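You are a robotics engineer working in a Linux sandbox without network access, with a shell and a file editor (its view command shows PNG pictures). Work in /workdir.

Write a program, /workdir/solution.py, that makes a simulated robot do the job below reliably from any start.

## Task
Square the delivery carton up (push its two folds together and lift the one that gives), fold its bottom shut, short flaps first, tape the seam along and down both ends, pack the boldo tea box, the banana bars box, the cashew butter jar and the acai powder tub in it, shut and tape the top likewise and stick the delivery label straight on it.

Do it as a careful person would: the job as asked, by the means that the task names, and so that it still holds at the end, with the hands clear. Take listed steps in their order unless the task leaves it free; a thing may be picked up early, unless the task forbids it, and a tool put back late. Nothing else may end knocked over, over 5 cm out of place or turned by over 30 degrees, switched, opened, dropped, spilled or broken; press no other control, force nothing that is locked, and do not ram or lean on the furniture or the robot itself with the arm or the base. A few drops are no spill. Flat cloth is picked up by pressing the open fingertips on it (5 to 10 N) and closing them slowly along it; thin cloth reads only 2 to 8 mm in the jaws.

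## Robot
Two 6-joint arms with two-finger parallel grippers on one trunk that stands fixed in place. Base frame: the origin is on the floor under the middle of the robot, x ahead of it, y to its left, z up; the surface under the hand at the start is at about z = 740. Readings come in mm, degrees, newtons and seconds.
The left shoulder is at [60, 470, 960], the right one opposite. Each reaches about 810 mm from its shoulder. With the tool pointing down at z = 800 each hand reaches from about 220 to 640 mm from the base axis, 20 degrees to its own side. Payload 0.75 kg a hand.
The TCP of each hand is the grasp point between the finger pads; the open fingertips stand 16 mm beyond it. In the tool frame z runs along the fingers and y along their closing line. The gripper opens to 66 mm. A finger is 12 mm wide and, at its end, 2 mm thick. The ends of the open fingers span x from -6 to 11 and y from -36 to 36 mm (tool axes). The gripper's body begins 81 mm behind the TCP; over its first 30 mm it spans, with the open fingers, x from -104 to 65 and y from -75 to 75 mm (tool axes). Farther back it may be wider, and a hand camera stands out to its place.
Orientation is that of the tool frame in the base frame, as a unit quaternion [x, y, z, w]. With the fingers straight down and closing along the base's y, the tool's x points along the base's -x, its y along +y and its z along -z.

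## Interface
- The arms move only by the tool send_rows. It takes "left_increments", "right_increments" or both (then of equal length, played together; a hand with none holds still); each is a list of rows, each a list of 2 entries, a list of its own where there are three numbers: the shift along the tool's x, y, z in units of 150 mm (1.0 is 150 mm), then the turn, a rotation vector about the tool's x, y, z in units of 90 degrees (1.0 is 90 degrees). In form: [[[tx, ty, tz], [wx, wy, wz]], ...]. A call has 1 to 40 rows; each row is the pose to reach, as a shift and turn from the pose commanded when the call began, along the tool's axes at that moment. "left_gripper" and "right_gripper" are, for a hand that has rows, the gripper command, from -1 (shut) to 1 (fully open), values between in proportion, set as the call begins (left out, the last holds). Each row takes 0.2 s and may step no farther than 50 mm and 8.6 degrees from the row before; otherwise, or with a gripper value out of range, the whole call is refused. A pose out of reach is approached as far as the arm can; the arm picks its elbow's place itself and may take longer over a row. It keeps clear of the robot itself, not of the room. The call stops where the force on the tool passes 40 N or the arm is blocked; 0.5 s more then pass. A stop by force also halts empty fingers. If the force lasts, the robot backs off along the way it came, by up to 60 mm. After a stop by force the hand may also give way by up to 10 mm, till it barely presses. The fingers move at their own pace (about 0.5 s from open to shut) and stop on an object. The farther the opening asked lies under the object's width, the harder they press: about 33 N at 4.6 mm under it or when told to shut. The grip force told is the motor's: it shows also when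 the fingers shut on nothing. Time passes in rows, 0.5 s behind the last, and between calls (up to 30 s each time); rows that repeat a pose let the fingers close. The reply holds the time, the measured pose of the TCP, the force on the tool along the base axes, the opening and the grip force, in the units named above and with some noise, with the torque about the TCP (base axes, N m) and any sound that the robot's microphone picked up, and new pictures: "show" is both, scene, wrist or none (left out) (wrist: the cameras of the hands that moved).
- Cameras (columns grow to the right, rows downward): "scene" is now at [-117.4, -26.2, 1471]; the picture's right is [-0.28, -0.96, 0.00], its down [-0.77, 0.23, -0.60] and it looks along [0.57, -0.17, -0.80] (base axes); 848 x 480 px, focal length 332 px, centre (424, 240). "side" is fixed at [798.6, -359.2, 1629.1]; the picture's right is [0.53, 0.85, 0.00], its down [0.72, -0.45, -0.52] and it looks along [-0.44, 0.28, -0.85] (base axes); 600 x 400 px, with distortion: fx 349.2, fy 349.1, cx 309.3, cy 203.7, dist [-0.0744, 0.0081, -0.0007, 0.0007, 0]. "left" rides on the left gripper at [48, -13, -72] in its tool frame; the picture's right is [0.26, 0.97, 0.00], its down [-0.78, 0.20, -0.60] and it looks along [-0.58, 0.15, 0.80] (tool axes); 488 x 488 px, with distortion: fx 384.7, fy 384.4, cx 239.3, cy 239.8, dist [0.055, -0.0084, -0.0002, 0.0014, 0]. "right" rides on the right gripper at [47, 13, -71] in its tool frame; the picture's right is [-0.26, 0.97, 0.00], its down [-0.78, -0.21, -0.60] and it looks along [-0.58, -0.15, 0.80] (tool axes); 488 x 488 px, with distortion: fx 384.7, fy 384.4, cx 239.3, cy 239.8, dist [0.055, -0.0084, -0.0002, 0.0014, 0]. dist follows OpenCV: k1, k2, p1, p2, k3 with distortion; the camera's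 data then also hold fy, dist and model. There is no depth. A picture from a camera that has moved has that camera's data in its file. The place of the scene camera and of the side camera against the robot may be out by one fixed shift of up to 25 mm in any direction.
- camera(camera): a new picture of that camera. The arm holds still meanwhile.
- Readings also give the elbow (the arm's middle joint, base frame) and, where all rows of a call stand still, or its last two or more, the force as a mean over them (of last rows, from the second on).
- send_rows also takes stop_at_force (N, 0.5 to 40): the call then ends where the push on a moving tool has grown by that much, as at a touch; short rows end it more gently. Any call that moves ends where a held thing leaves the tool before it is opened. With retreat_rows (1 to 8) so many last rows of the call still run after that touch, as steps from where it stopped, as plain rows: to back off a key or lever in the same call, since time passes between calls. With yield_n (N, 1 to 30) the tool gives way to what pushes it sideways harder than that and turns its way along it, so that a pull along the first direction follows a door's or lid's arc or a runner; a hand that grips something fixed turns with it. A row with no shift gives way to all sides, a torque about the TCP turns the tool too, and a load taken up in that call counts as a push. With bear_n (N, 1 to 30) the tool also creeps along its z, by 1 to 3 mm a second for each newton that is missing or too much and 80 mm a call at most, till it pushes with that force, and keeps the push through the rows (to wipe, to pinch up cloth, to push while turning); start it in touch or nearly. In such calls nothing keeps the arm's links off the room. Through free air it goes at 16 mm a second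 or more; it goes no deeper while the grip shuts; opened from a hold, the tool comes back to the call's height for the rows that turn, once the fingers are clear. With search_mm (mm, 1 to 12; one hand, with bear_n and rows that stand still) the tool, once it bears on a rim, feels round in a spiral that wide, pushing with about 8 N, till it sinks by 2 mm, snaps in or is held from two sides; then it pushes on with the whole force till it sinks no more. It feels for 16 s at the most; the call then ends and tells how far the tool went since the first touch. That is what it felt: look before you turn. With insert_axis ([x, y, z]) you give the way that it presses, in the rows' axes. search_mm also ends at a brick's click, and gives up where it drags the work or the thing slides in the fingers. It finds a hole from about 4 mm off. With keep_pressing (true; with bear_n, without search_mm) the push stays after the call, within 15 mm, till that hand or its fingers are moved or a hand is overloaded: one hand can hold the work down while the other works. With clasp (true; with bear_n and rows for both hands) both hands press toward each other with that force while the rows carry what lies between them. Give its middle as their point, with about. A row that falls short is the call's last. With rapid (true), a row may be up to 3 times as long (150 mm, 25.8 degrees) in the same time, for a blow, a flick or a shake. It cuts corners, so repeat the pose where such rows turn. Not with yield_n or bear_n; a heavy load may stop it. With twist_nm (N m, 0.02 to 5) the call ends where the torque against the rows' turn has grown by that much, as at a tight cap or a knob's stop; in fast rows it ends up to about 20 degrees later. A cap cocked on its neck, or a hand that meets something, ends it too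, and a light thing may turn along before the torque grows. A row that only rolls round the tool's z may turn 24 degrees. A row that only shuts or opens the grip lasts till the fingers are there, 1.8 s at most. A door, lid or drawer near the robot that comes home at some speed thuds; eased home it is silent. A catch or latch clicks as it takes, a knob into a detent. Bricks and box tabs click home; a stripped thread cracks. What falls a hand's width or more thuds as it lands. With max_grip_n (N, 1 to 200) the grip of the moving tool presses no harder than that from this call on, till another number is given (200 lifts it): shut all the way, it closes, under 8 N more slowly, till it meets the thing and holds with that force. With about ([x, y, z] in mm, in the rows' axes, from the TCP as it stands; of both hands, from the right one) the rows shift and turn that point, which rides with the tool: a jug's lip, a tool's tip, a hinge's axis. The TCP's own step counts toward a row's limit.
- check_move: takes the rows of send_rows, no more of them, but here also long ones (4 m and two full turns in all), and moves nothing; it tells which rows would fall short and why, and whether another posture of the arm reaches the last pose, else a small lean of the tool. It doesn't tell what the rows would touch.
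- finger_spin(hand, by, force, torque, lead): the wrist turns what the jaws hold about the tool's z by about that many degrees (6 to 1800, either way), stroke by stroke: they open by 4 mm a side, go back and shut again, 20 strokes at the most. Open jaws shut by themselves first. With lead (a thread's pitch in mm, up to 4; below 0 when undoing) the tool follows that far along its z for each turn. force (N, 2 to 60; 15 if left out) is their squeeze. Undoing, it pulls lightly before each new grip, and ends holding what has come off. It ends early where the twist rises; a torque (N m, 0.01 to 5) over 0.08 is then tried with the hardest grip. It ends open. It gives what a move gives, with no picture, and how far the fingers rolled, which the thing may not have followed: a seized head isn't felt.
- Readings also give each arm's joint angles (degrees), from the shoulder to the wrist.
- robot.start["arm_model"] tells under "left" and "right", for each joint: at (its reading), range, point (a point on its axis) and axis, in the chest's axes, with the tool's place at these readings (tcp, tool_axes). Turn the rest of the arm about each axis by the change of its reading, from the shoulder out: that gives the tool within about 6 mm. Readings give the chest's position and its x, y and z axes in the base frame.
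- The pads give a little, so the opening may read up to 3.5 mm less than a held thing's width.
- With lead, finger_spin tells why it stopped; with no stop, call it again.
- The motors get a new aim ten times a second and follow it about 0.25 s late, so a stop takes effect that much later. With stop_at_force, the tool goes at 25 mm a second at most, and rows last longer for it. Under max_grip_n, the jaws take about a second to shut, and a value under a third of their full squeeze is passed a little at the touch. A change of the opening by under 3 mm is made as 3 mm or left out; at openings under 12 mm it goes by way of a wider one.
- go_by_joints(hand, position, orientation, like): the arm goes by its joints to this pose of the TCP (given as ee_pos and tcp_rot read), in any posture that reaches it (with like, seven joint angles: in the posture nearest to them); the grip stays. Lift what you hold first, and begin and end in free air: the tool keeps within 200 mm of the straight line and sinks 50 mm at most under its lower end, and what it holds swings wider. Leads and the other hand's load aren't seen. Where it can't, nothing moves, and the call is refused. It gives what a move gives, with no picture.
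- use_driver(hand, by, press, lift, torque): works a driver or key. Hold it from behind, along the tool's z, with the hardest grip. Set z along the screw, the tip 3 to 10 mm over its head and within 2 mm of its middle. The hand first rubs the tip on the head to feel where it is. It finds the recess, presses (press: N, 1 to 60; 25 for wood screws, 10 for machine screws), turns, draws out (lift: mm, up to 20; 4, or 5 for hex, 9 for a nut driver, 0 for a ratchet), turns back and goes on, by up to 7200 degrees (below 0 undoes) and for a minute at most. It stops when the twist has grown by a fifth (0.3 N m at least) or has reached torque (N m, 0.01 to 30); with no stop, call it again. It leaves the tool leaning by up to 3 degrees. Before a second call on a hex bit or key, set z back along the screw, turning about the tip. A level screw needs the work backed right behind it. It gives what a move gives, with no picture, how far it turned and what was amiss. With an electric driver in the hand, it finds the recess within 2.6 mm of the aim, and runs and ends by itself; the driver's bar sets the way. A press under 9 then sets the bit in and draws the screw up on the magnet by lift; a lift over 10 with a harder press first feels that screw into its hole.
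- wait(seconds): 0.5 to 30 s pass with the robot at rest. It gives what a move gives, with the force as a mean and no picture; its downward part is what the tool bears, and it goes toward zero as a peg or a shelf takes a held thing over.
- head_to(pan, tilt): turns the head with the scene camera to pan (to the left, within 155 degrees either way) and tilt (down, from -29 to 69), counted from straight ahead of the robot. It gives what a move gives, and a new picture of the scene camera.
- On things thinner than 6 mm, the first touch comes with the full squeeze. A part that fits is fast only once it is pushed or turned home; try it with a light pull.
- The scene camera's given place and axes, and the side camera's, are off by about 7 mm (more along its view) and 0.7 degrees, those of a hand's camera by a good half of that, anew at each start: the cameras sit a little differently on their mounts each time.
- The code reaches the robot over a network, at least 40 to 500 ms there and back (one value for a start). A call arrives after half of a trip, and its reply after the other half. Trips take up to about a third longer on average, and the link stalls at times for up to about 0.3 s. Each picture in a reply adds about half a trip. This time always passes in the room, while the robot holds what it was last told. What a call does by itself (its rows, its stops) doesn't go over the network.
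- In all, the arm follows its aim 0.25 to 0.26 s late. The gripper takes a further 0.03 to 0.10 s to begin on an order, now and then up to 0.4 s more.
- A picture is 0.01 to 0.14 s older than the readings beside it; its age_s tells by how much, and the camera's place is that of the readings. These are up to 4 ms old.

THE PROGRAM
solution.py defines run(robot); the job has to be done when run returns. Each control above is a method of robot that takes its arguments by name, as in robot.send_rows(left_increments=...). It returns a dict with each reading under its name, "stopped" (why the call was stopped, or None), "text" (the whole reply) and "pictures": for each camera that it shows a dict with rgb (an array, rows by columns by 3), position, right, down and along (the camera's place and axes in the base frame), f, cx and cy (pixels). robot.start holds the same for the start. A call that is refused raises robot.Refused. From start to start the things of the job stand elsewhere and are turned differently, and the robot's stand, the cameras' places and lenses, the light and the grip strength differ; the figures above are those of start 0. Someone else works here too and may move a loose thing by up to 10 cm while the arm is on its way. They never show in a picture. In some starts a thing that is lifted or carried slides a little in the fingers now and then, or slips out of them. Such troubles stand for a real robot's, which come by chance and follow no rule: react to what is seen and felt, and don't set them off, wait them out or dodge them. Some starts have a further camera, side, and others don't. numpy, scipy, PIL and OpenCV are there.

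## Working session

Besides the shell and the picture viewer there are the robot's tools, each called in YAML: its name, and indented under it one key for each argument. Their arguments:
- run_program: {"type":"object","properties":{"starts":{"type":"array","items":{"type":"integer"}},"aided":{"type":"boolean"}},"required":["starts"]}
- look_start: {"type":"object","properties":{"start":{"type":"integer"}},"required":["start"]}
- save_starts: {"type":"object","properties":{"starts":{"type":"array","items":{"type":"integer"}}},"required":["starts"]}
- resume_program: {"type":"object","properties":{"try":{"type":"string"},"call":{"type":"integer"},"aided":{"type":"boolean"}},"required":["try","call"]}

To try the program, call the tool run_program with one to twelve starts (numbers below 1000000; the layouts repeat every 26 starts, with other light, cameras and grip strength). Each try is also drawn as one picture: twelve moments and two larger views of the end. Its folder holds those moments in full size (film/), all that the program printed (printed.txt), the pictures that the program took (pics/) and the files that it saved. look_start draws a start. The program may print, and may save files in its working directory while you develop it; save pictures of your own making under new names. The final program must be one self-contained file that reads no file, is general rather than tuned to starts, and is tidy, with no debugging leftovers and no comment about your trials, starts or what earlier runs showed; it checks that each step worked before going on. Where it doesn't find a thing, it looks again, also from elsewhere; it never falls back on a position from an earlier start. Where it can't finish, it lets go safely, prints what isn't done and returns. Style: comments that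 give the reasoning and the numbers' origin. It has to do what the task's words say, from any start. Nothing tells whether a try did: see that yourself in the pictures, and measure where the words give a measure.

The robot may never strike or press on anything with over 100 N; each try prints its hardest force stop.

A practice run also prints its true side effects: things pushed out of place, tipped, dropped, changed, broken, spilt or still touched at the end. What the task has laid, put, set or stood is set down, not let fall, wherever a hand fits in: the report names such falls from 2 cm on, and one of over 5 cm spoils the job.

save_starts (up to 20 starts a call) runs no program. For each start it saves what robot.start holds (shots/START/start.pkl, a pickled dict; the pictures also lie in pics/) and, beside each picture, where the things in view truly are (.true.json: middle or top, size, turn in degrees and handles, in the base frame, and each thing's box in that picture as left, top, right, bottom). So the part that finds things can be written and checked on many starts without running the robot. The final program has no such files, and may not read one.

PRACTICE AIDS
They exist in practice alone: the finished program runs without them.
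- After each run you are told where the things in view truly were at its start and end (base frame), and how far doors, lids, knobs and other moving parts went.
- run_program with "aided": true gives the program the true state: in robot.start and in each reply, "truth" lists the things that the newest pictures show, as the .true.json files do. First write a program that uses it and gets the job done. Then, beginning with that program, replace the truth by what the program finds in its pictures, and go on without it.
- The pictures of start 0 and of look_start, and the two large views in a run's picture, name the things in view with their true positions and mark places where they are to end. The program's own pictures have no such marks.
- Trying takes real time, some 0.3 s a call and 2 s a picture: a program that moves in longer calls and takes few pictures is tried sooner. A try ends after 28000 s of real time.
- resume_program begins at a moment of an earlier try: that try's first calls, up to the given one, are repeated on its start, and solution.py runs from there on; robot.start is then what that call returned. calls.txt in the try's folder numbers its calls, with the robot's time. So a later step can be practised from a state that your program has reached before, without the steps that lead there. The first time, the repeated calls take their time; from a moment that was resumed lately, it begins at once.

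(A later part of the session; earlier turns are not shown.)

```bash
cd /workdir && cat src/50_bench.py src/45_ways.py
```

```text
# -------------------------------------------------------- seeing and handling
SURE = 0.3    # a match from which on a thing counts as seen
STRAY = 110.0  # how far someone may have moved a thing


def mark_step(thing):
    """A spacing that gives some hundred marks on a thing's edges."""
    return max(max(part.half) for part in thing.parts) / 10 + 2


class Bench(Room):
    """The robot at the table, with its cameras."""

    def __init__(self, robot):
        super().__init__(robot)
        self.errors = None
        self.whites = {}
        self.table = Thing("table", table_shape, (-20, 20), (6,))

    def shoot(self, camera):
        picture = self.call("camera", camera=camera)["pictures"][camera]
        return View(camera, picture, *({hand: read(hand) for hand in HANDS} for read in (self.read_joints, self.opening)))

    def develop(self, view):
        view.correct(self.errors)
        view.white = self.whites.get(view.name, view.white)
        for hand in HANDS:
            view.cover(arm_spheres(hand, view.joints[hand] + self.arms[hand].zero, view.openings[hand]))
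        return view

    def look(self, *cameras):
        return [self.develop(self.shoot(camera)) for camera in cameras]

    def calibrate(self):
        """Look at the table from many postures, and learn from that where the joints and cameras truly are."""
        # Till the things are found, the arms keep above the goods and short of the table's far half.
        unknown = Thing("unknown", lambda: [block((700, 0, 40), (1800, 3000, 80)), block((790, -150, 150), (400, 1000, 280))])
        unknown.state = vec(0, 0, TABLE, 0)
        self.things = [unknown]
        for hand in HANDS:
            self.arms[hand].q = self.joints(hand)
        for hand in HANDS:
            self.take_charge(hand)
        self.park(*HANDS)
        self.call("head_to", pan=-10, tilt=48)
        views = []
        for hand in HANDS:
            for q in TOUR[hand]:
                self.travel(Stand(hand, vec(*q)))
                views.append(self.shoot(hand))
            self.park(hand)
        views.insert(0, self.shoot("scene"))
        self.errors, _ = calibrate(views)
        for hand, arm in self.arms.items():
            arm.q, arm.zero = arm.q - arm.zero + self.errors[hand][:6], self.errors[hand][:6]
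        self.things = []
        ahead = cells_round((520, -130), (150, 550), 10) @ np.eye(2, 3) + TABLE * Z
        tones = [look_up(view.tones, view.project(ahead))[view.shows(ahead)] for view in map(self.develop, views)]
        for camera in DOUBT:  # the brighter half of what lies ahead is bare table
            seen = np.vstack([some for some, view in zip(tones, views) if view.name == camera])
            self.whites[camera] = np.median(seen[seen[:, 0] >= np.median(seen[:, 0])], 0)
        return list(map(self.develop, views))

    def take_charge(self, hand):
        """Rows count from the pose last commanded; a small joint move makes that a known one."""
        self.swing(hand, self.joints(hand) - vec(0, 2, 1, 0, 0, 0))

    def screens(self, thing):
        """The parts that may hide a thing."""
        carried = [placed(self.load(hand), self.pose(hand)) for hand in self.held if self.held[hand][0] is not thing]
        return sum(carried, self.obstacles((thing, "table")))

    def refit(self, thing, views, starts=None, rise=0):
        """Correct a thing's state, from the best of some guesses, if it does show there. Rise: its height's doubt."""
        others, step = self.screens(thing), mark_step(thing)
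        doubt = np.r_[6, 6, rise, 4 * (np.ptp(thing.yaws) > 1), thing.loose]
        found = []
        for start in starts or [thing.state]:
            state = fit(thing.at, start, doubt, views, others, step)
            edges, colour = match(views, thing.at(state), others, step)[0], paint(views[0], thing.at(state))[0]
            if edges >= SURE and colour >= 0.2:
                found.append((edges + 0.5 * colour + 0.04 * (start is thing.state), state))
        if found:
            thing.state = max(found, key=lambda one: one[0])[1]
        return bool(found)

    def search(self, thing, view, cells=None, yaws=None, more=()):
        """Seek a thing in a view at some places, else all over the table, within a range of yaws; more views help to fit it."""
        parts = thing.at(thing.state * np.r_[0, 0, 1, 0, np.ones(len(thing.loose))])
        if cells is None:
            cells = cells_round(self.table.parts[0].middle[:2], (480, 720), 8)
            free = gaps_to(np.c_[cells, np.full(len(cells), self.top + 30)], self.screens(thing)) > 5
            cells = cells[free & (self.inside_table(cells) > -20)]
            core = min((part for part in parts if part.colour not in (None, "white")),
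                       key=lambda part: (not part.round, norm(part.middle[:2])))
            spots = cells[np.argsort(-paint(view, [core], (cells - core.middle[:2]) @ np.eye(2, 3)))[:1500]]
            cells = cells[cdist(cells, spots).min(1) <= norm(core.middle[:2]) + 1]
        reach = max(norm(part.middle[:2]) + max(part.half) for part in parts)
        yaws = np.arange(*(yaws or thing.yaws), atan2(14, reach))
        guesses = sweep(thing.at, thing.state, view, self.screens(thing), 2 * mark_step(thing), cells, yaws)
        return self.refit(thing, [view, *more], [thing.state, *guesses])

    def scan(self, thing, views, index, values):
        """Set one of a thing's measures to that of some values at which it matches best."""
        others, step = self.screens(thing), mark_step(thing)
        thing.state = max((np.r_[thing.state[:index], value, thing.state[index + 1:]] for value in values),
                          key=lambda state: match(views, thing.at(state), others, step)[0])

    def find_table(self, view):
        table = self.table
        for guess in sweep(table.at, vec(0, 0, TABLE, 0, 700), view, self.screens(table), 100,
                           cells_round((1000, -180), (160, 250), 10), np.arange(*table.yaws, 1.0)):
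            table.state = guess
            self.scan(table, [view], 4, range(600, 860, 3))
            if self.refit(table, [view]):
                return
        raise Trouble("the table's edges do not show")

    def inside_table(self, points):
        """How far inside the table's edges points lie."""
        top, = self.table.parts
        return (top.half[:2] - np.abs((points[..., :2] - top.middle[:2]) @ top.axes[:2, :2])).min(-1)

    def follow(self, thing, within=24, hands=()):
        """See where a thing has got to, with the head's camera and those of some hands; tells how far off it was."""
        view, *more = self.look("scene", *hands)
        before = thing.state
        yaws = before[3] + np.clip(thing.yaws - np.mean(thing.yaws), -min(30, within / 2), min(30, within / 2))
        if not self.search(thing, view, cells_round(before[:2], within, 4 + within / 60), tuple(yaws), more):
            raise Trouble(f"the {thing.name} is not where it should be")
        return norm(thing.state[:2] - before[:2]) + abs(thing.state[3] - before[3])

    def confirm(self, thing, hands=()):
        """Make sure that no one has moved a thing since it was last seen."""
        if self.follow(thing, STRAY, hands) > 12:
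            raise Trouble(f"the {thing.name} has been moved")

    def watch(self, hand, eyes, target):
        """A picture of a place by a hand's camera, from one of some points."""
        picture = self.robot.start["pictures"][hand]
        p, R = vec(*self.robot.start[hand + "_ee_pos"]), Rotation.from_quat(self.robot.start[hand + "_tcp_rot"]).as_matrix()
        mount = inverse(compose(inverse((p, R)), (vec(*picture["position"]), tool(picture["along"], R[:, 1]))))
        poses = [compose((eye, tool(target - eye, Y + 0.01 * X) @ rot_z(roll)), mount)
                 for eye in eyes for roll in range(0, 360, 30)]
        self.travel(self.choose(hand, (dict(over=leg(pose)) for pose in poses), least=ROOMY, enough=ROOMY))
        return self.look(hand)[0]

    def find(self, *things):
        """Seek things with the arms out of the way; where the head's camera fails, the hands' look from above."""
        self.park(*(hand for hand in HANDS if not self.arms[hand].push.any()))
        view, = self.look("scene")
        lost = [thing for thing in things if not self.refit(thing, [view]) or thing.loose]
        self.things = [thing for thing in self.things if thing not in lost]
        for hand, y in ((None, 0), ("left", 250), ("left", 0), ("right", -250), ("right", -550)):
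            if hand and lost and not self.arms[hand].push.any():
                eyes = [vec(x, (y + SHOULDER[hand][1]) / 2, 1200) for x in (380, 300)]
                view = self.watch(hand, eyes, vec(480, y, self.top))
                self.park(hand)
            for thing in list(lost):
                if self.search(thing, view):
                    lost.remove(thing)
                    self.things.append(thing)
        self.things += lost
        if lost:
            raise Trouble("not to be found: " + ", ".join(thing.name for thing in lost))

    def reach(self, *ways):
        """Travel to where ways begin, and look once more from there before the hands close in."""
        thing, hands = ways[0].thing, [way.hand for way in ways]
        self.travel(*ways)
        self.settle(*hands)
        self.confirm(thing, hands)
        self.do("over", *ways)
        self.settle(*hands)

    def take(self, way, width, force, kg):
        """Grip a way's thing and lift it."""
        hand, thing = way.hand, way.thing
        self.reach(way)
        self.do("down", way)
        self.grip(rows=6, force=force, **{hand: 0})
        if abs(self.opening(hand) - width) > 7:
            raise Trouble(f"the fingers missed the {thing.name}")
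        self.things.remove(thing)
        self.held[hand] = thing, inverse(way.legs["down"].poses[-1])
        self.arms[hand].load = kg
        self.do("up", way)

    def let_go(self, hand, opening):
        thing, grip = self.held.pop(hand)
        p, R = compose(self.pose(hand), grip)
        thing.state = vec(*p[:2], thing.state[2], atan2(R[1, 0], R[0, 0]))
        self.things.append(thing)
        self.arms[hand].load = 0.0
        self.grip(**{hand: opening})

    def set_down(self, way):
        self.travel(Stand(way.hand, way.start))
        self.settle(way.hand)
        self.do("down", way)
        self.let_go(way.hand, way.opening)
        self.do("up", way)

    def put_back(self, hand, opening):
        thing, grip = self.held[hand]
        poses = [compose((thing.state[:3] + Z, rot_z(thing.state[3] + yaw)), inverse(grip)) for yaw in ASKEW]
        self.set_down(self.choose(hand, (put_legs(pose, 75) for pose in poses), None, opening, ("table",), least=0))

    def withdraw(self):
        """After a trouble: let go of the carton, draw the hands back, and note what has dropped out of them."""
        for hand in HANDS:
            arm = self.arms[hand]
            if arm.load and self.opening(hand) < 9:
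                self.let_go(hand, 30)
            elif hand not in self.held and self.opening(hand) < 9:
                self.grip(**{hand: 20})
            (p, R), gap = arm.aim, self.gauge(hand)
            if gap(arm.q) < ROOMY:
                back = 0 if hand in self.held else -R[:, 2]
                for way in ([40 * back + 10 * Z, 80 * back + 30 * Z], [30 * back + 10 * Z, 80 * Z], [80 * Z], [30 * Z]):
                    if possible(self.move, {hand: [(p + by, R) for by in way]}, 20):
                        break

    def check_grip(self, hand, doubt, *cameras):
        """Measure how a thing sits in the fingers; doubt: of its shift and turn, along its own axes."""
        thing, grip = self.held[hand]
        pose, parts = compose(self.pose(hand), grip), thing.shape()
        views, others, step = self.look(*cameras), self.screens(thing), mark_step(thing)

        def shape(x):
            return placed(parts, compose(pose, (x[:3], turn(x[3:]))))
        # It slips mostly by turning about the line between the pads.
        fits = [fit(shape, doubt * vec(0, 0, 0, 0, k, 0), doubt, views, others, step) for k in (0, 1, 2, -1)]
        matches = [match(views, shape(x), others, step)[0] for x in fits]
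        if max(matches) < SURE:
            raise Trouble(f"the {thing.name} has slipped in the fingers")
        x = fits[np.argmax(matches)]
        self.held[hand] = thing, compose(grip, (x[:3], turn(x[3:])))
        return self.held[hand][1]


# ---------------------------------------------------------- the hands' ways
# Each function gives the ways in which a hand might do one piece of work, the
# best liked first. The fingers grip only with their pads and their very ends;
# their backs slide. So whatever is pushed is pushed against the other hand or
# down on the table.
def pulled(state, goal, x):
    """The flat carton's states as a point on it is pulled to its place at a goal.

    It trails behind that point as if its weight rested on a ring of radius 140.
    """
    def point(state):
        return state[:3] + rot_z(state[3]) @ X * x
    states, step = [state], (point(goal) - point(state)) / 4
    for _ in range(4):
        lever = rot_z(states[-1][3]) @ X * (x - SHORT / 2)
        yaw = states[-1][3] + atan2(np.cross(lever, step)[2], lever @ lever + 140 ** 2)
        states.append(np.r_[point(states[-1]) + step - rot_z(yaw) @ X * x, yaw, FLAT])
    return states


def pull_ways(states, x):
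    """Upright fingertips, pressed on the flat carton, hold better than the table does."""
    for yaw in (0, 90, -90, 180):
        on = [compose((state[:3], rot_z(state[3])), tip_at(vec(x, 0, 10), leaning(Y, 0, yaw))) for state in states]
        yield dict(over=leg(shifted(on[0], 35 * Z)), slide=leg(*on, pace=12, push=-16 * Z),
                   away=leg(shifted(on[-1], 35 * Z), pace=20))


def flat_left_ways():
    """Shut fingertips on the table, against the end of the flat carton's lower layer."""
    for yaw, flip in options((0, 10, -10, 20, 30), (0, 180)):
        def at(x, z):
            return tip_at(vec(x, 0, z), leaning(rot_z(yaw) @ X, 44, flip))
        yield dict(over=leg(at(-125, 40)), touch=leg(at(-125, 12), at(-125, -1), push=-6 * Z),
                   meet=leg(at(-112, 1), pace=4), squeeze=leg(push=28 * X), start=leg(push=28 * X),
                   harder=leg(push=38 * X), hardest=leg(push=48 * X),
                   rise=leg(push=14 * X, pace=18), stand=leg(push=6 * X, pace=18),
                   away=leg(at(-140, 40), at(-200, 130), pace=35))


def flat_right_ways():
    """The lower of the fingertips, open by 50, against the far fold at the height of its crease.

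    Pushed on that line the carton's middle bulges, and the tip lifts the fold along its arc. Then
    both tips on the upper wall take it past square, to 134 degrees; it springs back to about 90.
    """
    for lean, tilt, flip in options((42, 38, 48), (0, 6, 10), (0, 180)):
        def at(corner, lean, out=0, up=0):
            R = leaning(-X, lean)
< truncated lines 291-347 >
...)


def on_flap(side, place, angle, radius, off=0):
    """A point on a flap's outer face, or so far off it; place: where along its crease."""
    out = rot_z(90 * side) @ X
    crease = out * SHORT / 2 + place * X if side in (LEFT, RIGHT) else out * LONG / 2 + place * Y - BOARD * Z
    return crease + radius * (Z * cos(angle) - out * sin(angle)) + (BOARD + off) * (out * cos(angle) + Z * sin(angle))


def fold_legs(at, side, last):
    """A pad's edge folds a flap; at(angle, radius) gives the poses.

    It creeps toward the crease, so that its friction presses the carton on the table instead of shoving it.
    """
    inward, stiff = -rot_z(90 * side) @ X, 1.5 if side in (LEFT, RIGHT) else 1
    return dict(near=leg(at(0, 66, 8), pace=15),
                tip=leg(at(0, 66), at(15, 62), at(30, 57), pace=8, push=stiff * (6 * inward - 4 * Z)),
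                lean=leg(at(48, 53), at(65, 51), push=stiff * (3.5 * inward - 7 * Z)),
                flat=leg(at(80, 50), at(last, 50), push=stiff * (2 * inward - 8 * Z)))


PUSH_LINE = 18.0  # both short flaps are pushed on this line left of the seam, so that the carton does not turn


def fold_near_ways():
    """Open by 36, the lower finger folds the near flap; the upper one passes over its edge."""
    for yaw, lean, flip in options((4, 10, 18), (48, 54, 42), (0, 180)):
        R = leaning(rot_z(-yaw) @ X, lean)

        def at(*where):
            return tip_at(on_flap(NEAR, PUSH_LINE, *where) + 18 * R[:, 1], R @ rot_z(flip))
        yield dict(over=leg(at(0, 66, 25)), **fold_legs(at, NEAR, 96),
                   away=leg(*(shifted(at(96, 50), by) for by in ((-10, 0, 20), (-75, 0, 50))), pace=25))


def fold_far_ways():
    """Open by 44 and astride the far flap, the outer finger draws it in."""
    for tilt, lean in options((14, 20, 8), (5, 10, 16)):
        def at(angle, *where):
            R = rot_x(tilt + 16 * cos(angle)) @ leaning(X, lean)
            return tip_at(on_flap(FAR, PUSH_LINE, angle, *where) - 22 * R[:, 1], R)
        yield dict(over=leg(at(0, 100, 18)), **fold_legs(at, FAR, 104), away=leg(at(75, 52), at(50, 52, 45), pace=20))


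def hold_shorts_ways():
    """Wide open, one hand keeps both short flaps down, though they end 68 mm apart.

    It leans: the lower finger presses the far flap down, slips off its edge into the gap and
    holds it with its back, while the upper fingertip comes to stand on the near flap.
    """
    for across, tilt in options((-40, -35, -44), (0, -3, 4)):
        def at(along, up, lean=20):
            R = rot_x(tilt) @ leaning(-X, lean)
            return tip_at(vec(along, across, up) + WIDE / 2 * R[:, 1], R @ rot_z(180))
        yield dict(over=leg(at(60, 62, 8)), press=leg(at(62, 34, 12), at(52, 12, 17), at(42, -2), push=-4 * Z),
                   hold=leg(at(31, -3), at(10, -27), pace=8, push=-12 * Z),
                   away=leg(at(20, 5), at(35, 70, 10), pace=25))


def break_left_ways():
    """A fresh crease takes 0.4 N m, and a push that hard would shove the carton; a pinch on the flap's end just turns it."""
    for slant, flip in options((68, 62, 74), (0, 180)):
        def at(angle, back=0):
            R = rot_x(angle) @ leaning(X, slant, 90 + flip)
            return tip_at(on_flap(LEFT, -82, angle, 56, -BOARD / 2) - back * R[:, 2], R)
        yield dict(over=leg(at(0, 50)), pinch=leg(at(0), pace=15), turn=leg(*map(at, (15, 30, 45, 60, 74)), push=-8 * Z),
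                   back=leg(at(55), at(36)), away=leg(at(36, 50), pace=20))


def fold_left_ways():
    """Wide open, the upper finger folds the left flap; the lower one ends beside the wall and backs it."""
    for slant, along, flip in options((42, 48, 35), (-45, -60), (0, 180)):
        R = rot_x(-25) @ leaning(X, slant, 90)

        def at(*where):
            return tip_at(on_flap(LEFT, along, *where) - np.sign(R[2, 1]) * WIDE / 2 * R[:, 1], R @ rot_z(flip))
        yield dict(over=leg(at(30, 62, 25)), down=leg(at(30, 62, 3), at(45, 61, 3), at(60, 59, 3), push=(0, -3, -7)),
                   near=leg(at(75, 56, 3), at(90, 54, 3), push=(0, -1, -24)),
                   tip=leg(push=(0, -8, -24)), lean=leg(push=(0, -4, -24)), flat=leg(push=-20 * Z),
                   away=leg(at(70, 54, 5), at(45, 54, 30), pace=20))


def fold_right_ways():
    """Open by 36, the lower finger folds the right flap."""
    for lean, yaw, flip in options((42, 48, 35), (0, -10, 10), (0, 180)):
        R = leaning(rot_z(yaw) @ Y, lean)

        def at(*where):
            return tip_at(on_flap(RIGHT, -25, *where) + 18 * R[:, 1], R @ rot_z(flip))
        yield dict(over=leg(at(0, 66, 28)), **fold_legs(at, RIGHT, 90), away=leg(at(70, 50, 3), at(40, 50, 35), pace=20))


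def on_top(along, across, up, yaw, lean):
    return tip_at(vec(along, across, BOARD / 2 + 4 + up), leaning(rot_z(-yaw) @ X, lean, 90))


def hold_shut_ways():
    """Wide open, a fingertip on each long flap: pressed so hard, the table's friction bears the gun's push too."""
    for yaw, lean, along in options((15, 25, 5, 33), (52, 58, 45), (-25, -40)):
        yield dict(over=leg(on_top(along, 0, 75, yaw, lean)), near=leg(on_top(along, 0, 58, yaw, lean)),
                   press=leg(on_top(along, 0, 0, yaw, lean), push=-32 * Z),
                   away=leg(on_top(along, 0, 45, yaw, lean), pace=25))


def hold_down_ways():
    """Wide open, near the top's middle and out of the gun's way; an edge would buckle."""
    for across, along, yaw, lean in options((15, 28), (-10, 5, -25), (50, 40, 60, 70), (45, 52, 58, 64)):
        yield dict(over=leg(on_top(along, across, 30, yaw, lean)),
                   press=leg(on_top(along, across, 0, yaw, lean), push=-28 * Z),
                   away=leg(on_top(along, across, 30, yaw, lean), pace=20))


GUN_GRASP = np.zeros(3), np.diag([1.0, -1, -1])  # this way round the wrist's roll is in mid-range while taping
ASKEW = 0, 5, -5, 10, -10                        # where the roll's range ends; the handle turns straight in the jaws


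def gun_lifts(home):
    """The hand's poses from the grip on the lying gun till it is up; home: the way toward the shoulder.

    Lifted level, the gun would swing down between the pads. So it is slid nearer if it lies far
    out, and tilted on its nose before it leaves the table.
    """
    for slide, down, yaw in options((0, 40, 80, 120, 160), (-90, -60, -30, 0), ASKEW):
        toward = rot_z(down) @ X
        nose = ROLLER + ROLLER_R * toward - GUN_HALF * Z

        def at(tilt, up=0, by=slide):
            R = turn(np.cross(Z, toward) * tilt)
            return compose((by * home + up * Z, rot_z(yaw)), compose((nose - R @ nose, R), GUN_GRASP))
        yield [at(0, 0, 0), at(0, 1), at(18), at(36), at(54), at(54, 60)]


def tape_legs(grip, height, firmer=0, pried=0):
    """Up the far wall, along the seam toward the robot and down the near wall, 45 mm on each.

    grip: the gun's pose in the hand; height: of the seam; firmer: N more on the walls; pried: degrees
    by which the handle has turned in the jaws. The tape sticks from about 4 N on. The roller passes
    the two edges in the air, or it would catch; the tape bridges 25 mm.
    """
    def pressing(along_n, up_n, *places, pace=6):
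        force, poses = vec(along_n, 0, up_n), []
        for along, up, handle in places:
            axes = rot_y(handle) @ rot_x(90)
            torque = (np.cross(axes @ ROLLER, force) + np.cross(axes @ GUN_MIDDLE, 9.81 * GUN_KG * Z))[1] / 1000
            # The wrist gives 7.5 degrees a N m; over 0.62 N m the handle pries the jaws and turns by 26 more.
            twist = 7.5 * torque + np.sign(torque) * max(pried * (abs(along_n) > 2), 26 * (abs(torque) - 0.62))
            poses.append(compose((vec(along, 0, BOARD + up) - axes @ ROLLER, rot_y(twist) @ axes), inverse(grip)))
        return leg(*poses, pace=pace, push=force / 0.6)

    def low(along, up):
        """A flat handle gives the wall little lever, but the hand's rail has to stay above the robot's stand."""
        return along, up, max(10, 15 + 0.35 * (837 - height - min(up, -12)))

    def cut(handle, up=-48):
        blade = (rot_y(handle) @ rot_x(90) @ (BLADE - ROLLER))[0]
        return pressing(min(5, 190 / handle), 0, (-END - max(ROLLER_R, blade), up, handle), pace=12)
    r, wall, far, near = ROLLER_R, END + ROLLER_R, -5.3 - firmer, 5.5 + firmer
    return dict(
        over=pressing(0, 0, (wall + 15, 30, 94)), behind=pressing(0, 0, (wall + 12, -46, 94), pace=25),
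        stick=pressing(far, 0, (wall, -48, 94), (wall, -36, 94), pace=4), climb=pressing(far, 1, (wall, -10, 94)),
        ease=pressing(-1, 0, (wall, -10, 94)), mount=pressing(0, 1, (wall - 3, 19, 94), (96, 21, 95)),
        begin=pressing(-1, -8, (96, r, 95), (50, r, 97)), run=pressing(-1, -8, (-65, r, 90), pace=12),
        edge=pressing(-1, -7, (-97, r, 88)),
        dip=pressing(0, -2, *np.linspace((-97, r, 88), low(-97, r), 8), pace=25),
        dismount=pressing(0, 0, low(-END, 18), low(-wall - 3, 16), low(-wall - 9, 4), low(-wall - 6, -4)),
        lean=pressing(near, 0, low(-wall, -11), pace=4), upper=pressing(near, -1, low(-wall, -28), pace=4),
        lower=pressing(near, -1, low(-wall, -45), pace=4),
        cut0=cut(36), cut1=cut(48), cut2=cut(58), cut3=cut(66), cut4=cut(66, -62),
        away=pressing(0, 0, (-END - 50, -50, 62), (-END - 50, 60, 62), pace=20))


def turn_over_path(carton, goal, sense):
    """Poses of the middle while the carton turns half round the base's y, to end at a goal (place, yaw)."""
    start, end = carton.state[:3] - Z * HIGH / 2, goal[:3] - Z * HIGH / 2
    top = end[2] + 160  # the flaps' corners lie 190 mm from the middle
    steps = [(0, start[2]), (0, start[2] + 25), *((t, top) for t in np.linspace(0.1, 1, 7)), (1, end[2] + 25), (1, end[2])]
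    return [(t, (np.r_[(start + (end - start) * t)[:2], z],
                 rot_y(180 * t * sense) @ rot_z(carton.state[3] * (1 - t) - goal[3] * t))) for t, z in steps]


def clasp_ways(path, hand):
    """Each hand, wide open, takes an upright edge between its fingertips; the two edges lie diagonally opposite."""
    for first, last, flip in options((0, -12, 12, -24, 24), (0, -12, 12, -24, 24), (0, 180)):
        def at(t, pose, off=0):
            line = rot_z(45 + first + (last - first) * t) @ X
            R = turn(line * (15 - 35 * t)) @ tool(np.cross(line, Z), line) @ rot_z(flip)
            notch = tip_at(vec(-END, SIDE, -12) + line * (1, -1, 0) * WIDE / 2 - off * R[:, 2], R)
            return compose((pose[0], pose[1] @ rot_z(0 if hand == "left" else 180)), notch)
        yield dict(over=leg(at(*path[0], 45)), meet=leg(at(*path[0])), turn=leg(*(at(*step) for step in path)),
                   away=leg(at(*path[-1]), at(*path[-1], 45)))


def bearing(hand, p):
    """The yaw of the way from a hand's shoulder to a place; leaning that way, the hand reaches farthest."""
    return atan2(*(p[:2] - SHOULDER[hand][:2])[::-1])


def pick_ways(good, hand, lean, depth, ahead=0, rolls=(-90, 90), skews=(0,)):
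    """The fingers close level across a good's width, or so many degrees askew, their tips so deep under its top."""
    yaw = wrap(bearing(hand, good.state) - good.state[3])
    ends = (0, 180) if abs(yaw) < 90 else (180, 0)
    yaws = yaw + vec(0, 20, -20, 40, -40, 60, -60, 85, -85) if good.round else np.add.outer(skews, ends).ravel()
    for roll, yaw in itertools.product(rolls, yaws):
        toward = rot_z(yaw) @ X
        grasp = tip_at(toward * ahead + Z * (good.size[2] - depth), leaning(toward, lean, roll))
        yield dict(over=leg(shifted(grasp, (depth + 35) * Z)), down=leg(grasp, pace=20),
                   up=leg(shifted(grasp, 45 * Z), pace=20))


def shift_picks(good, hand):
    """Sets of ways to pick a good up that is only to be moved. Askew, a hand reaches a box that lies far out and crosswise."""
    for skews, lean in itertools.product(((0,), (10, -10), (20, -20)), (45, 30, 58, 15)):
        if skews == (0,) or not good.round:
            yield pick_ways(good, hand, lean, good.depth, skews=skews)


def put_legs(pose, lift):
    return dict(over=leg(shifted(pose, 35 * Z)), down=leg(shifted(pose, 12 * Z), pose, pace=8),
                up=leg(shifted(pose, lift * Z), pace=25))


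# How a good is gripped and where it goes, along and across the seam. The boxes
# stand across the two ends and the pots between them. The hand's rail is nearly
# as long as the carton, so it stays over the middle: a box goes in tilted, lands
# on its inner edge and rocks flat. Pitch and lean keep the camera off the long flaps.
Berth = namedtuple("Berth", "depth ahead lean pitch tilt along across")


def berth_pose(good, berth):
    """The good's pose in the carton's frame as it is let go, just on the short flaps that are its floor."""
    floor = vec(berth.along, berth.across, BOARD - HIGH)
    if good.round:
        return floor - 2 * Z, rot_z(90 * np.sign(berth.across))
    outward = np.sign(berth.along)
    tilted = rot_x(berth.pitch) @ rot_y(-berth.tilt * outward)
    corner = vec(outward * good.size[1], good.size[0], 0) / 2
    return floor - corner * Y + tilted @ corner, tilted @ rot_z(90)


LABEL_PINCH = 14.0           # how far the fingers take the label's end
LABEL_PLACE = vec(0, 35, 0)  # as the leaflet has it: in the middle of one flap, its edge on the seam


def label_pick_ways():
    """Nearly level fingers take the end that overhangs the feeder, and lift the label off."""
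    for dip, yaw, flip in options((18, 24), (0, -12, 12, -24, -36, -48, -58, -68), (0, 180)):
        pinch = tip_at(X * (LABEL_PINCH - LABEL[0] / 2), rot_y(dip) @ leaning(rot_z(yaw) @ X, 90, flip))
        yield dict(over=leg(shifted(pinch, -35 * X)), down=leg(pinch, pace=12), up=leg(shifted(pinch, 100 * Z)))


def label_lay_ways(R):
    """The label hangs 50 mm; its far end touches first, and the fingers (axes R) come down on an arc about that."""
    free = LABEL[0] - LABEL_PINCH

    def at(z, steeper=0, back=0):
        x = LABEL[0] / 2 - np.sqrt(free ** 2 - min(z, 51) ** 2) - back
        return tip_at(LABEL_PLACE + vec(x, 0, BOARD + z), rot_y(steeper) @ R)
    yield dict(over=leg(at(75)), lay=leg(at(52), at(40), at(28, 2), at(15, 5), at(3, 8), pace=6),
               peel=leg(at(4, 8, 12), at(10, 8, 35), pace=4), away=leg(at(50, 8, 70), pace=25))


def label_press_ways():
    """Fingertips, open by 46, hold the label's far end down and then dab along it; rubbing would drag the carton."""
    for lean, roll in options((-25, -18, 0, 25), (90, -90)):
        def at(along, up=0):
            return tip_at(LABEL_PLACE + vec(along, 0, BOARD + 2 + up), leaning(X, lean, roll))
        dabs = np.linspace(48, -46, 6)
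        legs = dict(over=leg(at(dabs[0], 35)), press=leg(at(dabs[0]), push=-20 * Z))
        for k, (last, along) in enumerate(zip(dabs, dabs[1:])):
            legs.update({f"hop{k}": leg(at(last, 12), at(along, 12)), f"dab{k}": leg(at(along), pace=6, push=-16 * Z)})
        yield dict(legs, away=leg(at(dabs[-1], 40), pace=20))
```

```bash
cd /workdir && cat src/35_fit.py src/40_things.py; cat dev/dbg.py; cat mk.sh sm lg
```

```text
# ------------------------------------------------- finding shapes in pictures
def edge_marks(parts, eye, step):
    """Marks on the edges that face an eye: each one's part, and its place and direction in that part's axes."""
    marks = []
    for index, part in enumerate(parts):
        e, half = (eye - part.middle) @ part.axes, part.half
        if part.round:
            a = np.linspace(0, 360, max(12, int(6.3 * half[0] / step)), endpoint=False)
            out = np.c_[cos(a), sin(a), 0 * a]
            for end in (-1, 1):
                keep = out[(out @ e > half[0]) | (end * e[2] > half[2])]
                marks.append((index, keep * half[0] + end * half[2] * Z, keep @ rot_z(90)))
                side = rot_z(atan2(e[1], e[0]) + end * acos(half[0] / norm(e[:2]))) @ X * half[0]
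                marks.append((index, side + np.outer(spread(half[2], step), Z), Z))
            continue
        for a, sb, sc in itertools.product(range(3), (-1, 1), (-1, 1)):
            b, c = (a + 1) % 3, (a + 2) % 3
            faces = int(sb * e[b] > half[b]) + int(sc * e[c] > half[c])
            # On a board the inner edge lies too near the outline to be told from it.
            if half[a] > 3 and (faces == 1 or faces == 2 and min(half[b], half[c]) > 3):
                along = spread(half[a], step)
                at = np.empty((len(along), 3))
                at[:, a], at[:, b], at[:, c] = along, sb * half[b], sc * half[c]
                marks.append((index, at, np.eye(3)[a]))
    return (np.concatenate([np.full(len(at), index) for index, at, _ in marks]), np.vstack([m[1] for m in marks]),
            np.vstack([np.broadcast_to(way, at.shape) for _, at, way in marks]))


def spread(half, step):
    count = max(1, int(2 * half / step))
    return (2 * np.arange(count) + 1 - count) * half / count


def trace(parts, index, at):
    middle, axes, _ = stacked(parts)
    return middle[index] + np.einsum("nij,nj->ni", axes[index], at)


def normals(view, points, ahead):
    way = view.project(ahead) - view.project(points)
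    return way[..., ::-1] * (1, -1) / (np.linalg.norm(way, axis=-1, keepdims=True) + 1e-9)


def seen_marks(view, parts, others, step):
    index, at, way = edge_marks(parts, view.eye, step)
    points = trace(parts, index, at)
    seen = view.shows(points, parts + others)
    return index[seen], at[seen], points[seen], normals(view, points, trace(parts, index, at + way))[seen]


def match(views, parts, others, step, shifts=np.zeros((1, 3))):
    """From 0 to about 0.8, how well the edges of a shape that show agree with views, at each of some shifts."""
    score, count = np.zeros(len(shifts)), 6
    for view in views:
        _, _, points, n = seen_marks(view, parts, others, step)
        wanted = np.c_[n[:, 0] ** 2 - n[:, 1] ** 2, 2 * n[:, 0] * n[:, 1]]
        score += (look_up(view.grain, view.project(points + shifts[:, None])) * wanted).sum((1, 2))
        count += len(points)
    return score / count


def paint(view, parts, shifts=np.zeros((1, 3))):
    """How much of a shape has its colours in a view, at each of some shifts; what an arm hides counts half."""
    scores = []
    for part in parts:
        if part.colour:
            spots = np.array([(0.75 * cos(a), 0.75 * sin(a), 1) for a in range(20, 360, 45)])
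            points = part.middle + (spots * part.half * (1 if part.round else (1.15, 1.15, 1))) @ part.axes.T
            points = points + shifts[:, None]
            scores.append(np.where(view.shows(points), view.likeness(points, part.colour), 0.3).mean(1))
    return np.mean(scores, 0) if scores else np.full(len(shifts), 0.3)


def snap(view, pixels, n, reach):
    """How far along each normal the best edge within reach (pixels) lies, and how plain it is."""
    t = np.linspace(-1.3, 1.3, 41)
    at = np.float32(pixels[:, None] + (n * reach[:, None])[:, None] * t[:, None])
    slope = np.linalg.norm(np.gradient(cv2.remap(view.contrast, at, None, cv2.INTER_CUBIC), axis=1), axis=2)
    slope = slope / (reach * (t[1] - t[0]))[:, None]
    peaks = np.pad((slope[:, 1:-1] >= slope[:, :-2]) & (slope[:, 1:-1] > slope[:, 2:]), ((0, 0), (1, 1)))
    plain = peaks * slope / (slope + 6)
    best = (plain * np.exp(-1.2 * t * t)).argmax(1)
    return t[best] * reach, plain[np.arange(len(best)), best]


def fit(shape, state, doubt, views, others, step, reaches=(9, 6, 4)):
    """The state, within its doubt, at which a shape's edges lie on those in the views."""
    steps = np.diag(doubt)[np.flatnonzero(doubt)]
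    x = np.zeros(len(steps))
    for reach in reaches:
        parts = shape(state + x @ steps)
        nudged = [shape(state + x @ steps + 0.01 * one) for one in steps]
        rows = []
        for view in views:
            index, at, points, n = seen_marks(view, parts, others, step)
            if len(points):
                pixels, mm = view.project(points), (points - view.eye) @ view.axes[:, 2] / view.focal[0]
                off, plain = snap(view, pixels, n, reach / mm)
                slopes = [((view.project(trace(moved, index, at)) - pixels) * n).sum(1) * mm * 100 for moved in nudged]
                rows.append(np.column_stack([off * mm, plain, *slopes]))
        if not rows:
            break
        rows = np.vstack(rows)
        off, plain, J, dx = rows[:, 0], rows[:, 1], rows[:, 2:], np.zeros(len(x))
        for scale in (reach, reach / 2, reach / 3, reach / 3):
            weights = plain / (1 + ((off - J @ dx) / scale) ** 2) ** 2 / 6
            dx = np.linalg.solve(J.T * weights @ J + np.eye(len(x)), J.T @ (weights * off) - x)
        x = x + dx
    return state + x @ steps


def sweep(shape, state, view, others, step, cells, yaws):
    """The few likeliest of the states with these places (x, y) and yaws, best first."""
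    tried = []
    for yaw in yaws:
        parts = shape(np.r_[0, 0, state[2], yaw, state[4:]])
        colour = paint(view, parts, cells @ np.eye(2, 3))
        left = np.argsort(-colour)[:300 if np.ptp(colour) else None]
        for _ in range(6):  # what shows of the edges is much the same within 150 mm
            if len(left) and colour[left[0]] > 0.5 * colour.max():
                home = cells[left[0]]
                near = np.abs(cells[left] - home).max(1) < 150 + 50 * (len(left) > 300)
                group, left = left[near], left[~near]
                there = placed(parts, (np.r_[home, 0], np.eye(3)))
                score = 0.5 * colour[group] + match([view], there, others, step, (cells[group] - home) @ np.eye(2, 3))
                tried.append((score.max(), np.r_[cells[group[score.argmax()]], state[2], yaw, state[4:]]))
    best = []
    for _, state in sorted(tried, key=lambda one: -one[0]):
        if len(best) < 4 and all(np.abs(state - other).max() > 20 for other in best):
            best.append(state)
    return best


def cells_round(middle, half, step):
    return np.stack(np.meshgrid(*(m + spread(h, step) for m, h in zip(middle, np.broadcast_to(half, 2)))), -1).reshape(-1, 2)


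# ---------------------------------------------------------------- the things
# All measures are taken from pictures. The carton's creases lie on the inner
# faces, and the short flaps hinge one board lower so that the long ones close over them.
LONG, SHORT, HIGH, BOARD, FLAP, SLOT = 220.0, 150.0, 101.0, 3.5, 76.0, 3.0
END, SIDE = LONG / 2 + BOARD, SHORT / 2 + BOARD  # from the middle to the walls' outer faces
FAR, LEFT, NEAR, RIGHT = SIDES = range(4)        # with the seam leading away from the robot
FLAT = 2.0                                       # the walls' angle as it is delivered


def carton_parts(flaps, other, corner):
    """Four walls, one end's four flaps (tagged by side) and the other end's, each folded in by its angle.

    Axes: along the seam, across it, and out of the first end, from the carton's middle.
    """
    walls, ends = [], ([], [])
    slant = rot_z(corner) @ X * SHORT / 2
    for side, at, yaw in zip(SIDES, (X * LONG / 2, slant, -X * LONG / 2, -slant), (corner - 90, 90, corner + 90, -90)):
        wide, high = (LONG, HIGH) if side in (LEFT, RIGHT) else (SHORT, HIGH - 2 * BOARD)
        wall = rot_z(yaw)
        walls.append(block(at + wall @ X * BOARD / 2, (high, wide, BOARD), "card", wall @ rot_y(90)))
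        for parts, end, angle, tag in zip(ends, (wall, wall @ rot_x(180)), (flaps[side], other), (side, None)):
            flap = end @ rot_y(-angle)
            parts.append(block(at + end @ Z * high / 2 + flap @ vec(BOARD, 0, FLAP) / 2,
                               (FLAP, wide - 2 * SLOT, BOARD), "card", flap @ rot_y(90), tag))
    return walls + ends[0] + ends[1]


def lying_middle(corner):
    return Z * BOARD + vec(cos(corner), 0, sin(corner)) * SHORT / 2, rot_x(90)


def lying_carton(corner):
    """From the middle of the wall that it lies on; x to that wall's right end, y away from the bottom flaps."""
    return placed(carton_parts((0, 0, 0, 0), 0, corner), lying_middle(corner))


def standing_carton(far, left, near, right, below):
    """From the middle between the upper long flaps' creases; x along the seam."""
    return placed(carton_parts((far, left, near, right), below, 90), (-Z * HIGH / 2, np.eye(3)))


# The tape gun's axes: from the handle toward the nose, toward the blade's side,
# and up the roll's axis. The origin is where the hand grips, on the handle next
# to the roll, so that the weight has little lever.
ROLL, ROLLER, BLADE, GUN_MIDDLE = vec(80.5, 27, 1), vec(185.5, -31.5, 1), vec(176, -1, 1), vec(65, 18, 0)
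ROLLER_R, HANDLE, GUN_HALF, GUN_KG, TAPE_WIDTH = 13.0, 21.8, 29.0, 0.35, 48.0


def gun_shape():
    return [drum(ROLL, 53.5, TAPE_WIDTH, "orange"), drum(ROLL + Z * TAPE_WIDTH / 2, 37.5, 1, "green"),
            block((-44, 0, 0), (130, HANDLE, 28), "green"), drum(ROLLER, 12, 52), block(BLADE - 3 * X, (6, 6, 56))]


LABEL = vec(114, 76, 0.2)
LABEL_AT = vec(-25, 0, 75)  # its near end overhangs the feeder


def label_shape():
    return [block((0, 0, 0), LABEL, "white")]


def hanging_label_shape():
    """Held by its near end, it droops by 30 degrees."""
    return [block((0, 0, -24), LABEL - 14 * X, "white", rot_y(30))]


def feeder_shape():
    return [block((0, 0, 37), (116, 120, 74), "black"), *placed(label_shape(), (LABEL_AT, np.eye(3)))]


def leaflet_shape():
    """A board that leans back by 30 degrees, known by its largest drawing."""
    return placed([block((152, 0, -2), (303, 420, 4), "white"), block((61, -100, 0), (34, 99, 0.2), "print")],
                  (5 * Z, rot_y(-60)))


def table_shape(depth):
    """From the middle of its far edge."""
    return [block((-depth / 2, 0, -14), (depth, 1300, 28))]


class Good(Thing):
    """A box, or a pot with a lid of that radius, from the middle of its foot. Squeeze: the N that hold it and leave it whole."""

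    def __init__(self, name, size, colour, squeeze, lid=None):
        self.size, self.squeeze, self.round = vec(*size), squeeze, lid is not None
        _, wide, high = size
        self.opening, self.depth = min(WIDE, wide + 18), min(28, high - 18)
        parts = [block((0, 0, high / 2), size, colour)]
        if lid:
            parts = [drum((0, 0, high - 6.5), lid, 13, colour), drum((0, 0, high / 2 - 9), wide / 2 - 1, high - 18)]
        super().__init__(name, lambda: parts, (0, 1) if lid else (-90, 90))




# ================= development only
import os,pickle,signal,sys,threading,time,base64,zlib,traceback,io
np.set_printoptions(precision=1, suppress=True, linewidth=170)
DRY=globals().get('DRY',False); T0=time.time(); CALLS=[0]; RIG=[]; TRUTH={}; FRESH={}
def watchdog(seconds):
    def bite():
        threading.Event().wait(seconds); log('WATCHDOG'); os._exit(3)
    threading.Thread(target=bite,daemon=True).start(); signal.alarm(int(seconds)+30)
def log(*a):
    with open('log.txt','a') as f: _print(*a,file=f)
_print=print
def print(*a): log('PRINT',*a)
def dump(*a):
    if not DRY:
        with open('trace.pkl','ab') as f: pickle.dump((CALLS[0],)+a,f)
def I(v): return str(np.round(v).astype(int).tolist()).replace(' ','')
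def tsum():
    T={n.replace('delivery carton','C').strip():t for n,t in FRESH.items()}; s=''
    if 'C' in T: s+='C%s y%d t%d '%(I(T['C']['centre']),T['C']['yaw'],T['C']['tilt'])
    for w in('left','right'):
        if 'C %s wall'%w in T: s+='W%d '%(T['C %s wall'%w]['now']); break
    for e in('bottom','top'):
        a=[(str(int(T['C %s %s flap'%(w,e)]['now'])) if 'C %s %s flap'%(w,e) in T else '?') for w in('left','right','front','back')]
        if set(a)-{'?','0'}: s+=e[0].upper()+':'+','.join(a)+' '
    return s
def patch(cls):
    def deco(f):
        old=getattr(cls,f.__name__); setattr(cls,f.__name__,lambda self,*a,**k:f(old,self,*a,**k))
    return deco
class Dev:
  @patch(Rig)
  def call(old,self,name,**a):
    try: r=old(self,name,**a)
    except self.robot.Refused as e: log('  ! refused',name,str(e)[:300]); raise
    CALLS[0]+=1
    odd=[l for l in r['text'].split('\n') if l and not l.startswith(('left_','right_','time_s','chest','head pan','taken','left joints allow','right joints allow'))]
    if odd or r['stopped']: log('  !',CALLS[0],name,odd,r['stopped'])
    if r.get('truth'):
        FRESH.clear(); FRESH.update({t['name']:t for t in r['truth']}); TRUTH.update(FRESH); dump('truth',dict(FRESH))
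    if 'time_s' in r: dump('read',r['time_s'],{h:dict(q=self.arms[h].q,pose=self.pose(h),F=r[h+'_ft_force'],M=r[h+'_moment'],o=self.opening(h)) for h in HANDS})
    return r
  @patch(Bench)
  def shoot(old,self,camera):
    v=old(self,camera); v.id=CALLS[0]; dump('view',camera,v.joints,v.openings); return v
  @patch(Bench)
  def calibrate(old,self):
    r=old(self); dump('cal',self.errors,self.whites); log('  zeros',[a.zero for a in self.arms.values()]); return r
  @patch(Bench)
  def refit(old,self,thing,views,*a,**k):
    dump('refit',thing.name,[v.id for v in views],freeze(self)); s=thing.state.copy(); ok=old(self,thing,views,*a,**k)
    dump('fitted',thing.name,thing.state.copy(),ok)
    if not DRY: log('    see',thing.name,[v.id for v in views][:3],'%.2f'%match(views,thing.parts,self.screens(thing),mark_step(thing))[0],I(thing.state),'d'+I(thing.state-s) if ok else 'NO')
    return ok
  @patch(Bench)
  def check_grip(old,self,hand,*a,**k):
    g=self.held[hand][1]; dump('grip',hand,freeze(self)); r=old(self,hand,*a,**k); d=compose(inverse(g),self.held[hand][1]); log('    grip',d[0],turn_of(d[1])); return r
  @patch(Room)
  def do(old,self,names,*ways):
    for n in names.split():
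        old(self,n,*ways); FRESH.clear()
        if SNAP and not DRY and n not in('over','near'): self.shoot('scene')
        if not DRY: log('  #%d t%.0f %s'%(CALLS[0],self.now['time_s'],n),*['%s m%s F%s o%.0f'%(w.hand[0].upper(),I(w.frame[1].T@self.miss(w.hand)),I(w.frame[1].T@self.now[w.hand+'_ft_force']),self.opening(w.hand)) for w in ways],tsum())
  @patch(Room)
  def choose(old,self,hand,ways,thing=None,opening=None,skip=(),**k):
    seen=[]; t=time.time()
    def spy():
        for w in ways: seen.append(w); yield w
    try: w=old(self,hand,spy(),thing,opening,skip,**k)
    except Trouble:
        LAST[:]=self,hand,seen,thing,thing and thing.state.copy(),opening,skip; raise
    log('    chose',hand[0].upper(),list(w.legs)[1:3],[i for i,v in enumerate(seen) if v is w.legs],'gap %.0f'%self.judge(w,self.gauge(hand,opening,skip))[0],I(w.start)); return w
LAST=[]
def why():
    self,hand,ways,thing,state,opening,skip=LAST; g=self.gauge(hand,opening,skip)
    if thing: thing.state=state
    W=[w for legs in ways for b in(1,-1) for w in [Way(hand,legs,thing,opening,b)] if all(posture(hand,p,b) is not None for p in w.poses())]
    J=[self.judge(w,g)[0] for w in W]; log('  WHY',hand,ways and list(ways[0]),len(W),'reachable of',len(ways),np.round(sorted(J)[-6:]))
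    if J and max(J)>-1e9:
        w=W[int(np.argmax(J))]; S=self.swept(w); log('    [',*[n+I([g(posture(hand,p,w.bend)) for p in w.poses(n)]) for n in w.legs])
        log('   ',{n:round(v) for n,v in [(t.name,gap_between(S,t.parts)) for t in self.things if t not in skip]+[('table',gap_between(S,self.obstacles()[:1])),('stand',gap_between(S,STAND))]+[(h,gap_of_spheres(S,self.body(h)(self.arms[h].q))) for h in HANDS if h!=hand] if v<12})
    elif ways:
        w=Way(hand,ways[0],thing)
        for b in(1,-1): log('   ',[(n,round(norm(p[0]-p[1][:,2]*HAND-SHOULDER[hand]))) if posture(hand,p,b) is None else I(posture(hand,p,b)[3:]) for n in w.legs for p in w.poses(n)])
def freeze(job):
    things={t.name:t for t in [job.table,job.carton,job.gun,job.feeder,job.leaflet,job.label,job.hanging_label,*job.berths]}
    class P(pickle.Pickler):
        def persistent_id(s,o):
            if isinstance(o,Thing): return 'T'+o.name
            if callable(o) and globals().get(getattr(o,'__name__',None)) is o and getattr(o,'__module__',None)==__name__: return 'G'+o.__name__
    f=io.BytesIO()
    P(f).dump(({k:v for k,v in vars(job).items() if k not in('robot','now','berths','dice')},{n:{k:v for k,v in vars(t).items() if getattr(v,'__name__','')!='<lambda>'} for n,t in things.items()},{k:v for k,v in job.now.items() if k.startswith(HANDS)}))
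    return f.getvalue()
def thaw(job,b,now=False):
    things={t.name:t for t in [job.table,job.carton,job.gun,job.feeder,job.leaflet,job.label,job.hanging_label,*job.berths]}
    class U(pickle.Unpickler):
        def persistent_load(s,i): return things.get(i[1:],job.table) if i[0]=='T' else globals()[i[1:]]
    a,b,c=U(io.BytesIO(b)).load(); vars(job).update(a)
    for n,d in b.items(): vars(things[n]).update(d)
    if now: job.now=c
def trace_back():
    L=traceback.format_exc(chain=False).splitlines(); log('  EXC',L[-1][:300],'<',' < '.join(l.split(', in ')[-1]+':'+l.split('line ')[1].split(',')[0] for l in L[::-1] if l.startswith('  File') and 'lambda' not in l))
    if 'no room or reach' in L[-1] and LAST: why()
class Done(BaseException): pass
class Dev2:
  @patch(Job)
  def recover(old,job):
    if DRY or globals().get('ONCE'): raise Done
    log('  RECOVER')
    try: old(job)
    except Exception: trace_back(); raise
  @patch(Job)
  def stages(old,job):
    RIG[:]=[job]; first=0
    if 'RESUME' in globals():
        first,CALLS[0],b=min(map(pickle.loads,pickle.loads(zlib.decompress(base64.b64decode(RESUME)))),key=lambda c:thaw(job,c[2],True) or sum(norm(vec(*job.now[h+'_joint angles'])-job.robot.start[h+'_joint angles']) for h in HANDS))
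        thaw(job,b); job.now=job.robot.start
    def wrapped(k,name,stage):
        def go():
            if k>=UPTO: raise Done
            log('== %d %s #%d t%.0f real %.0f'%(k,name,CALLS[0],job.now['time_s'],time.time()-T0))
            if not os.path.exists('ck%d.pkl'%k): pickle.dump((k,CALLS[0],freeze(job)),open('ck%d.pkl'%k,'wb'))
            try: stage()
            except Exception: trace_back(); raise
        return name,go
    return [wrapped(k,*s) for k,s in enumerate(old(job))][first:]
_run=run
def run(robot):
    watchdog(LIMIT)
    try: _run(robot)
    except Done: pass
    except Trouble: pass
    except Exception: trace_back()
    log('END #%d t%.0f real %.0f'%(CALLS[0],RIG[0].now['time_s'],time.time()-T0))
    open('end.pkl','wb').write(freeze(RIG[0]))
    if not DRY:
        for c in('scene','left','right'): RIG[0].shoot(c)
        robot.head_to(pan=150,tilt=0)
#!/bin/sh
# [UPTO=n] [SNAP=0] [LIMIT=s] mk.sh [runs/X/ckN.pkl ...] : development build of solution.py
cd /workdir; cat src/*.py dev/dbg.py $EXTRA > solution.py; echo "UPTO,SNAP,LIMIT=${UPTO:-99},${SNAP:-1},${LIMIT:-6000}" >> solution.py
if [ -n "$1" ]; then python3 -c "
import base64,zlib,pickle,sys
B=[open(f,'rb').read() for f in sys.argv[1:]]; open('solution.py','a').write('RESUME=%r\n'%base64.b64encode(zlib.compress(pickle.dumps(B)))); print('resume at calls',[pickle.loads(b)[1] for b in B])" "$@"; fi
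python3 -m py_compile solution.py
#!/bin/sh
# sm RUN : stage / trouble summary of each start of a run
for d in /workdir/runs/$1_*; do echo "--- $(basename $d): $(grep '^==' $d/log.txt | awk '{printf "%s ", $2}') $(grep '^END' $d/log.txt)"
awk '/^==/{s=$2} /^  #/{c=$1} /EXC|PRINT|WATCHDOG/{print s, c, $0}' $d/log.txt | sed "s/<run_path>.//; s/ < go:.*//; s/EXC Trouble: //; s/:[0-9]* </ </g" | cut -c1-${W:-190} | head -${N:-4}; done
#!/bin/sh
# lg start from-pattern [lines] : part of the newest try's log at that start
d=$(ls -d /workdir/runs/*_start$1 | tail -1); echo "--- $d"
sed -n "/$2/,\$p" $d/log.txt | grep -v '^    chose' | sed "s/; the commanded pose is now the measured one//; s/'\] stopped.*//; s/<run_path>.//; s/ (the readings are from after the stop)//" | cut -c1-${W:-170} | head -${3:-30}
```

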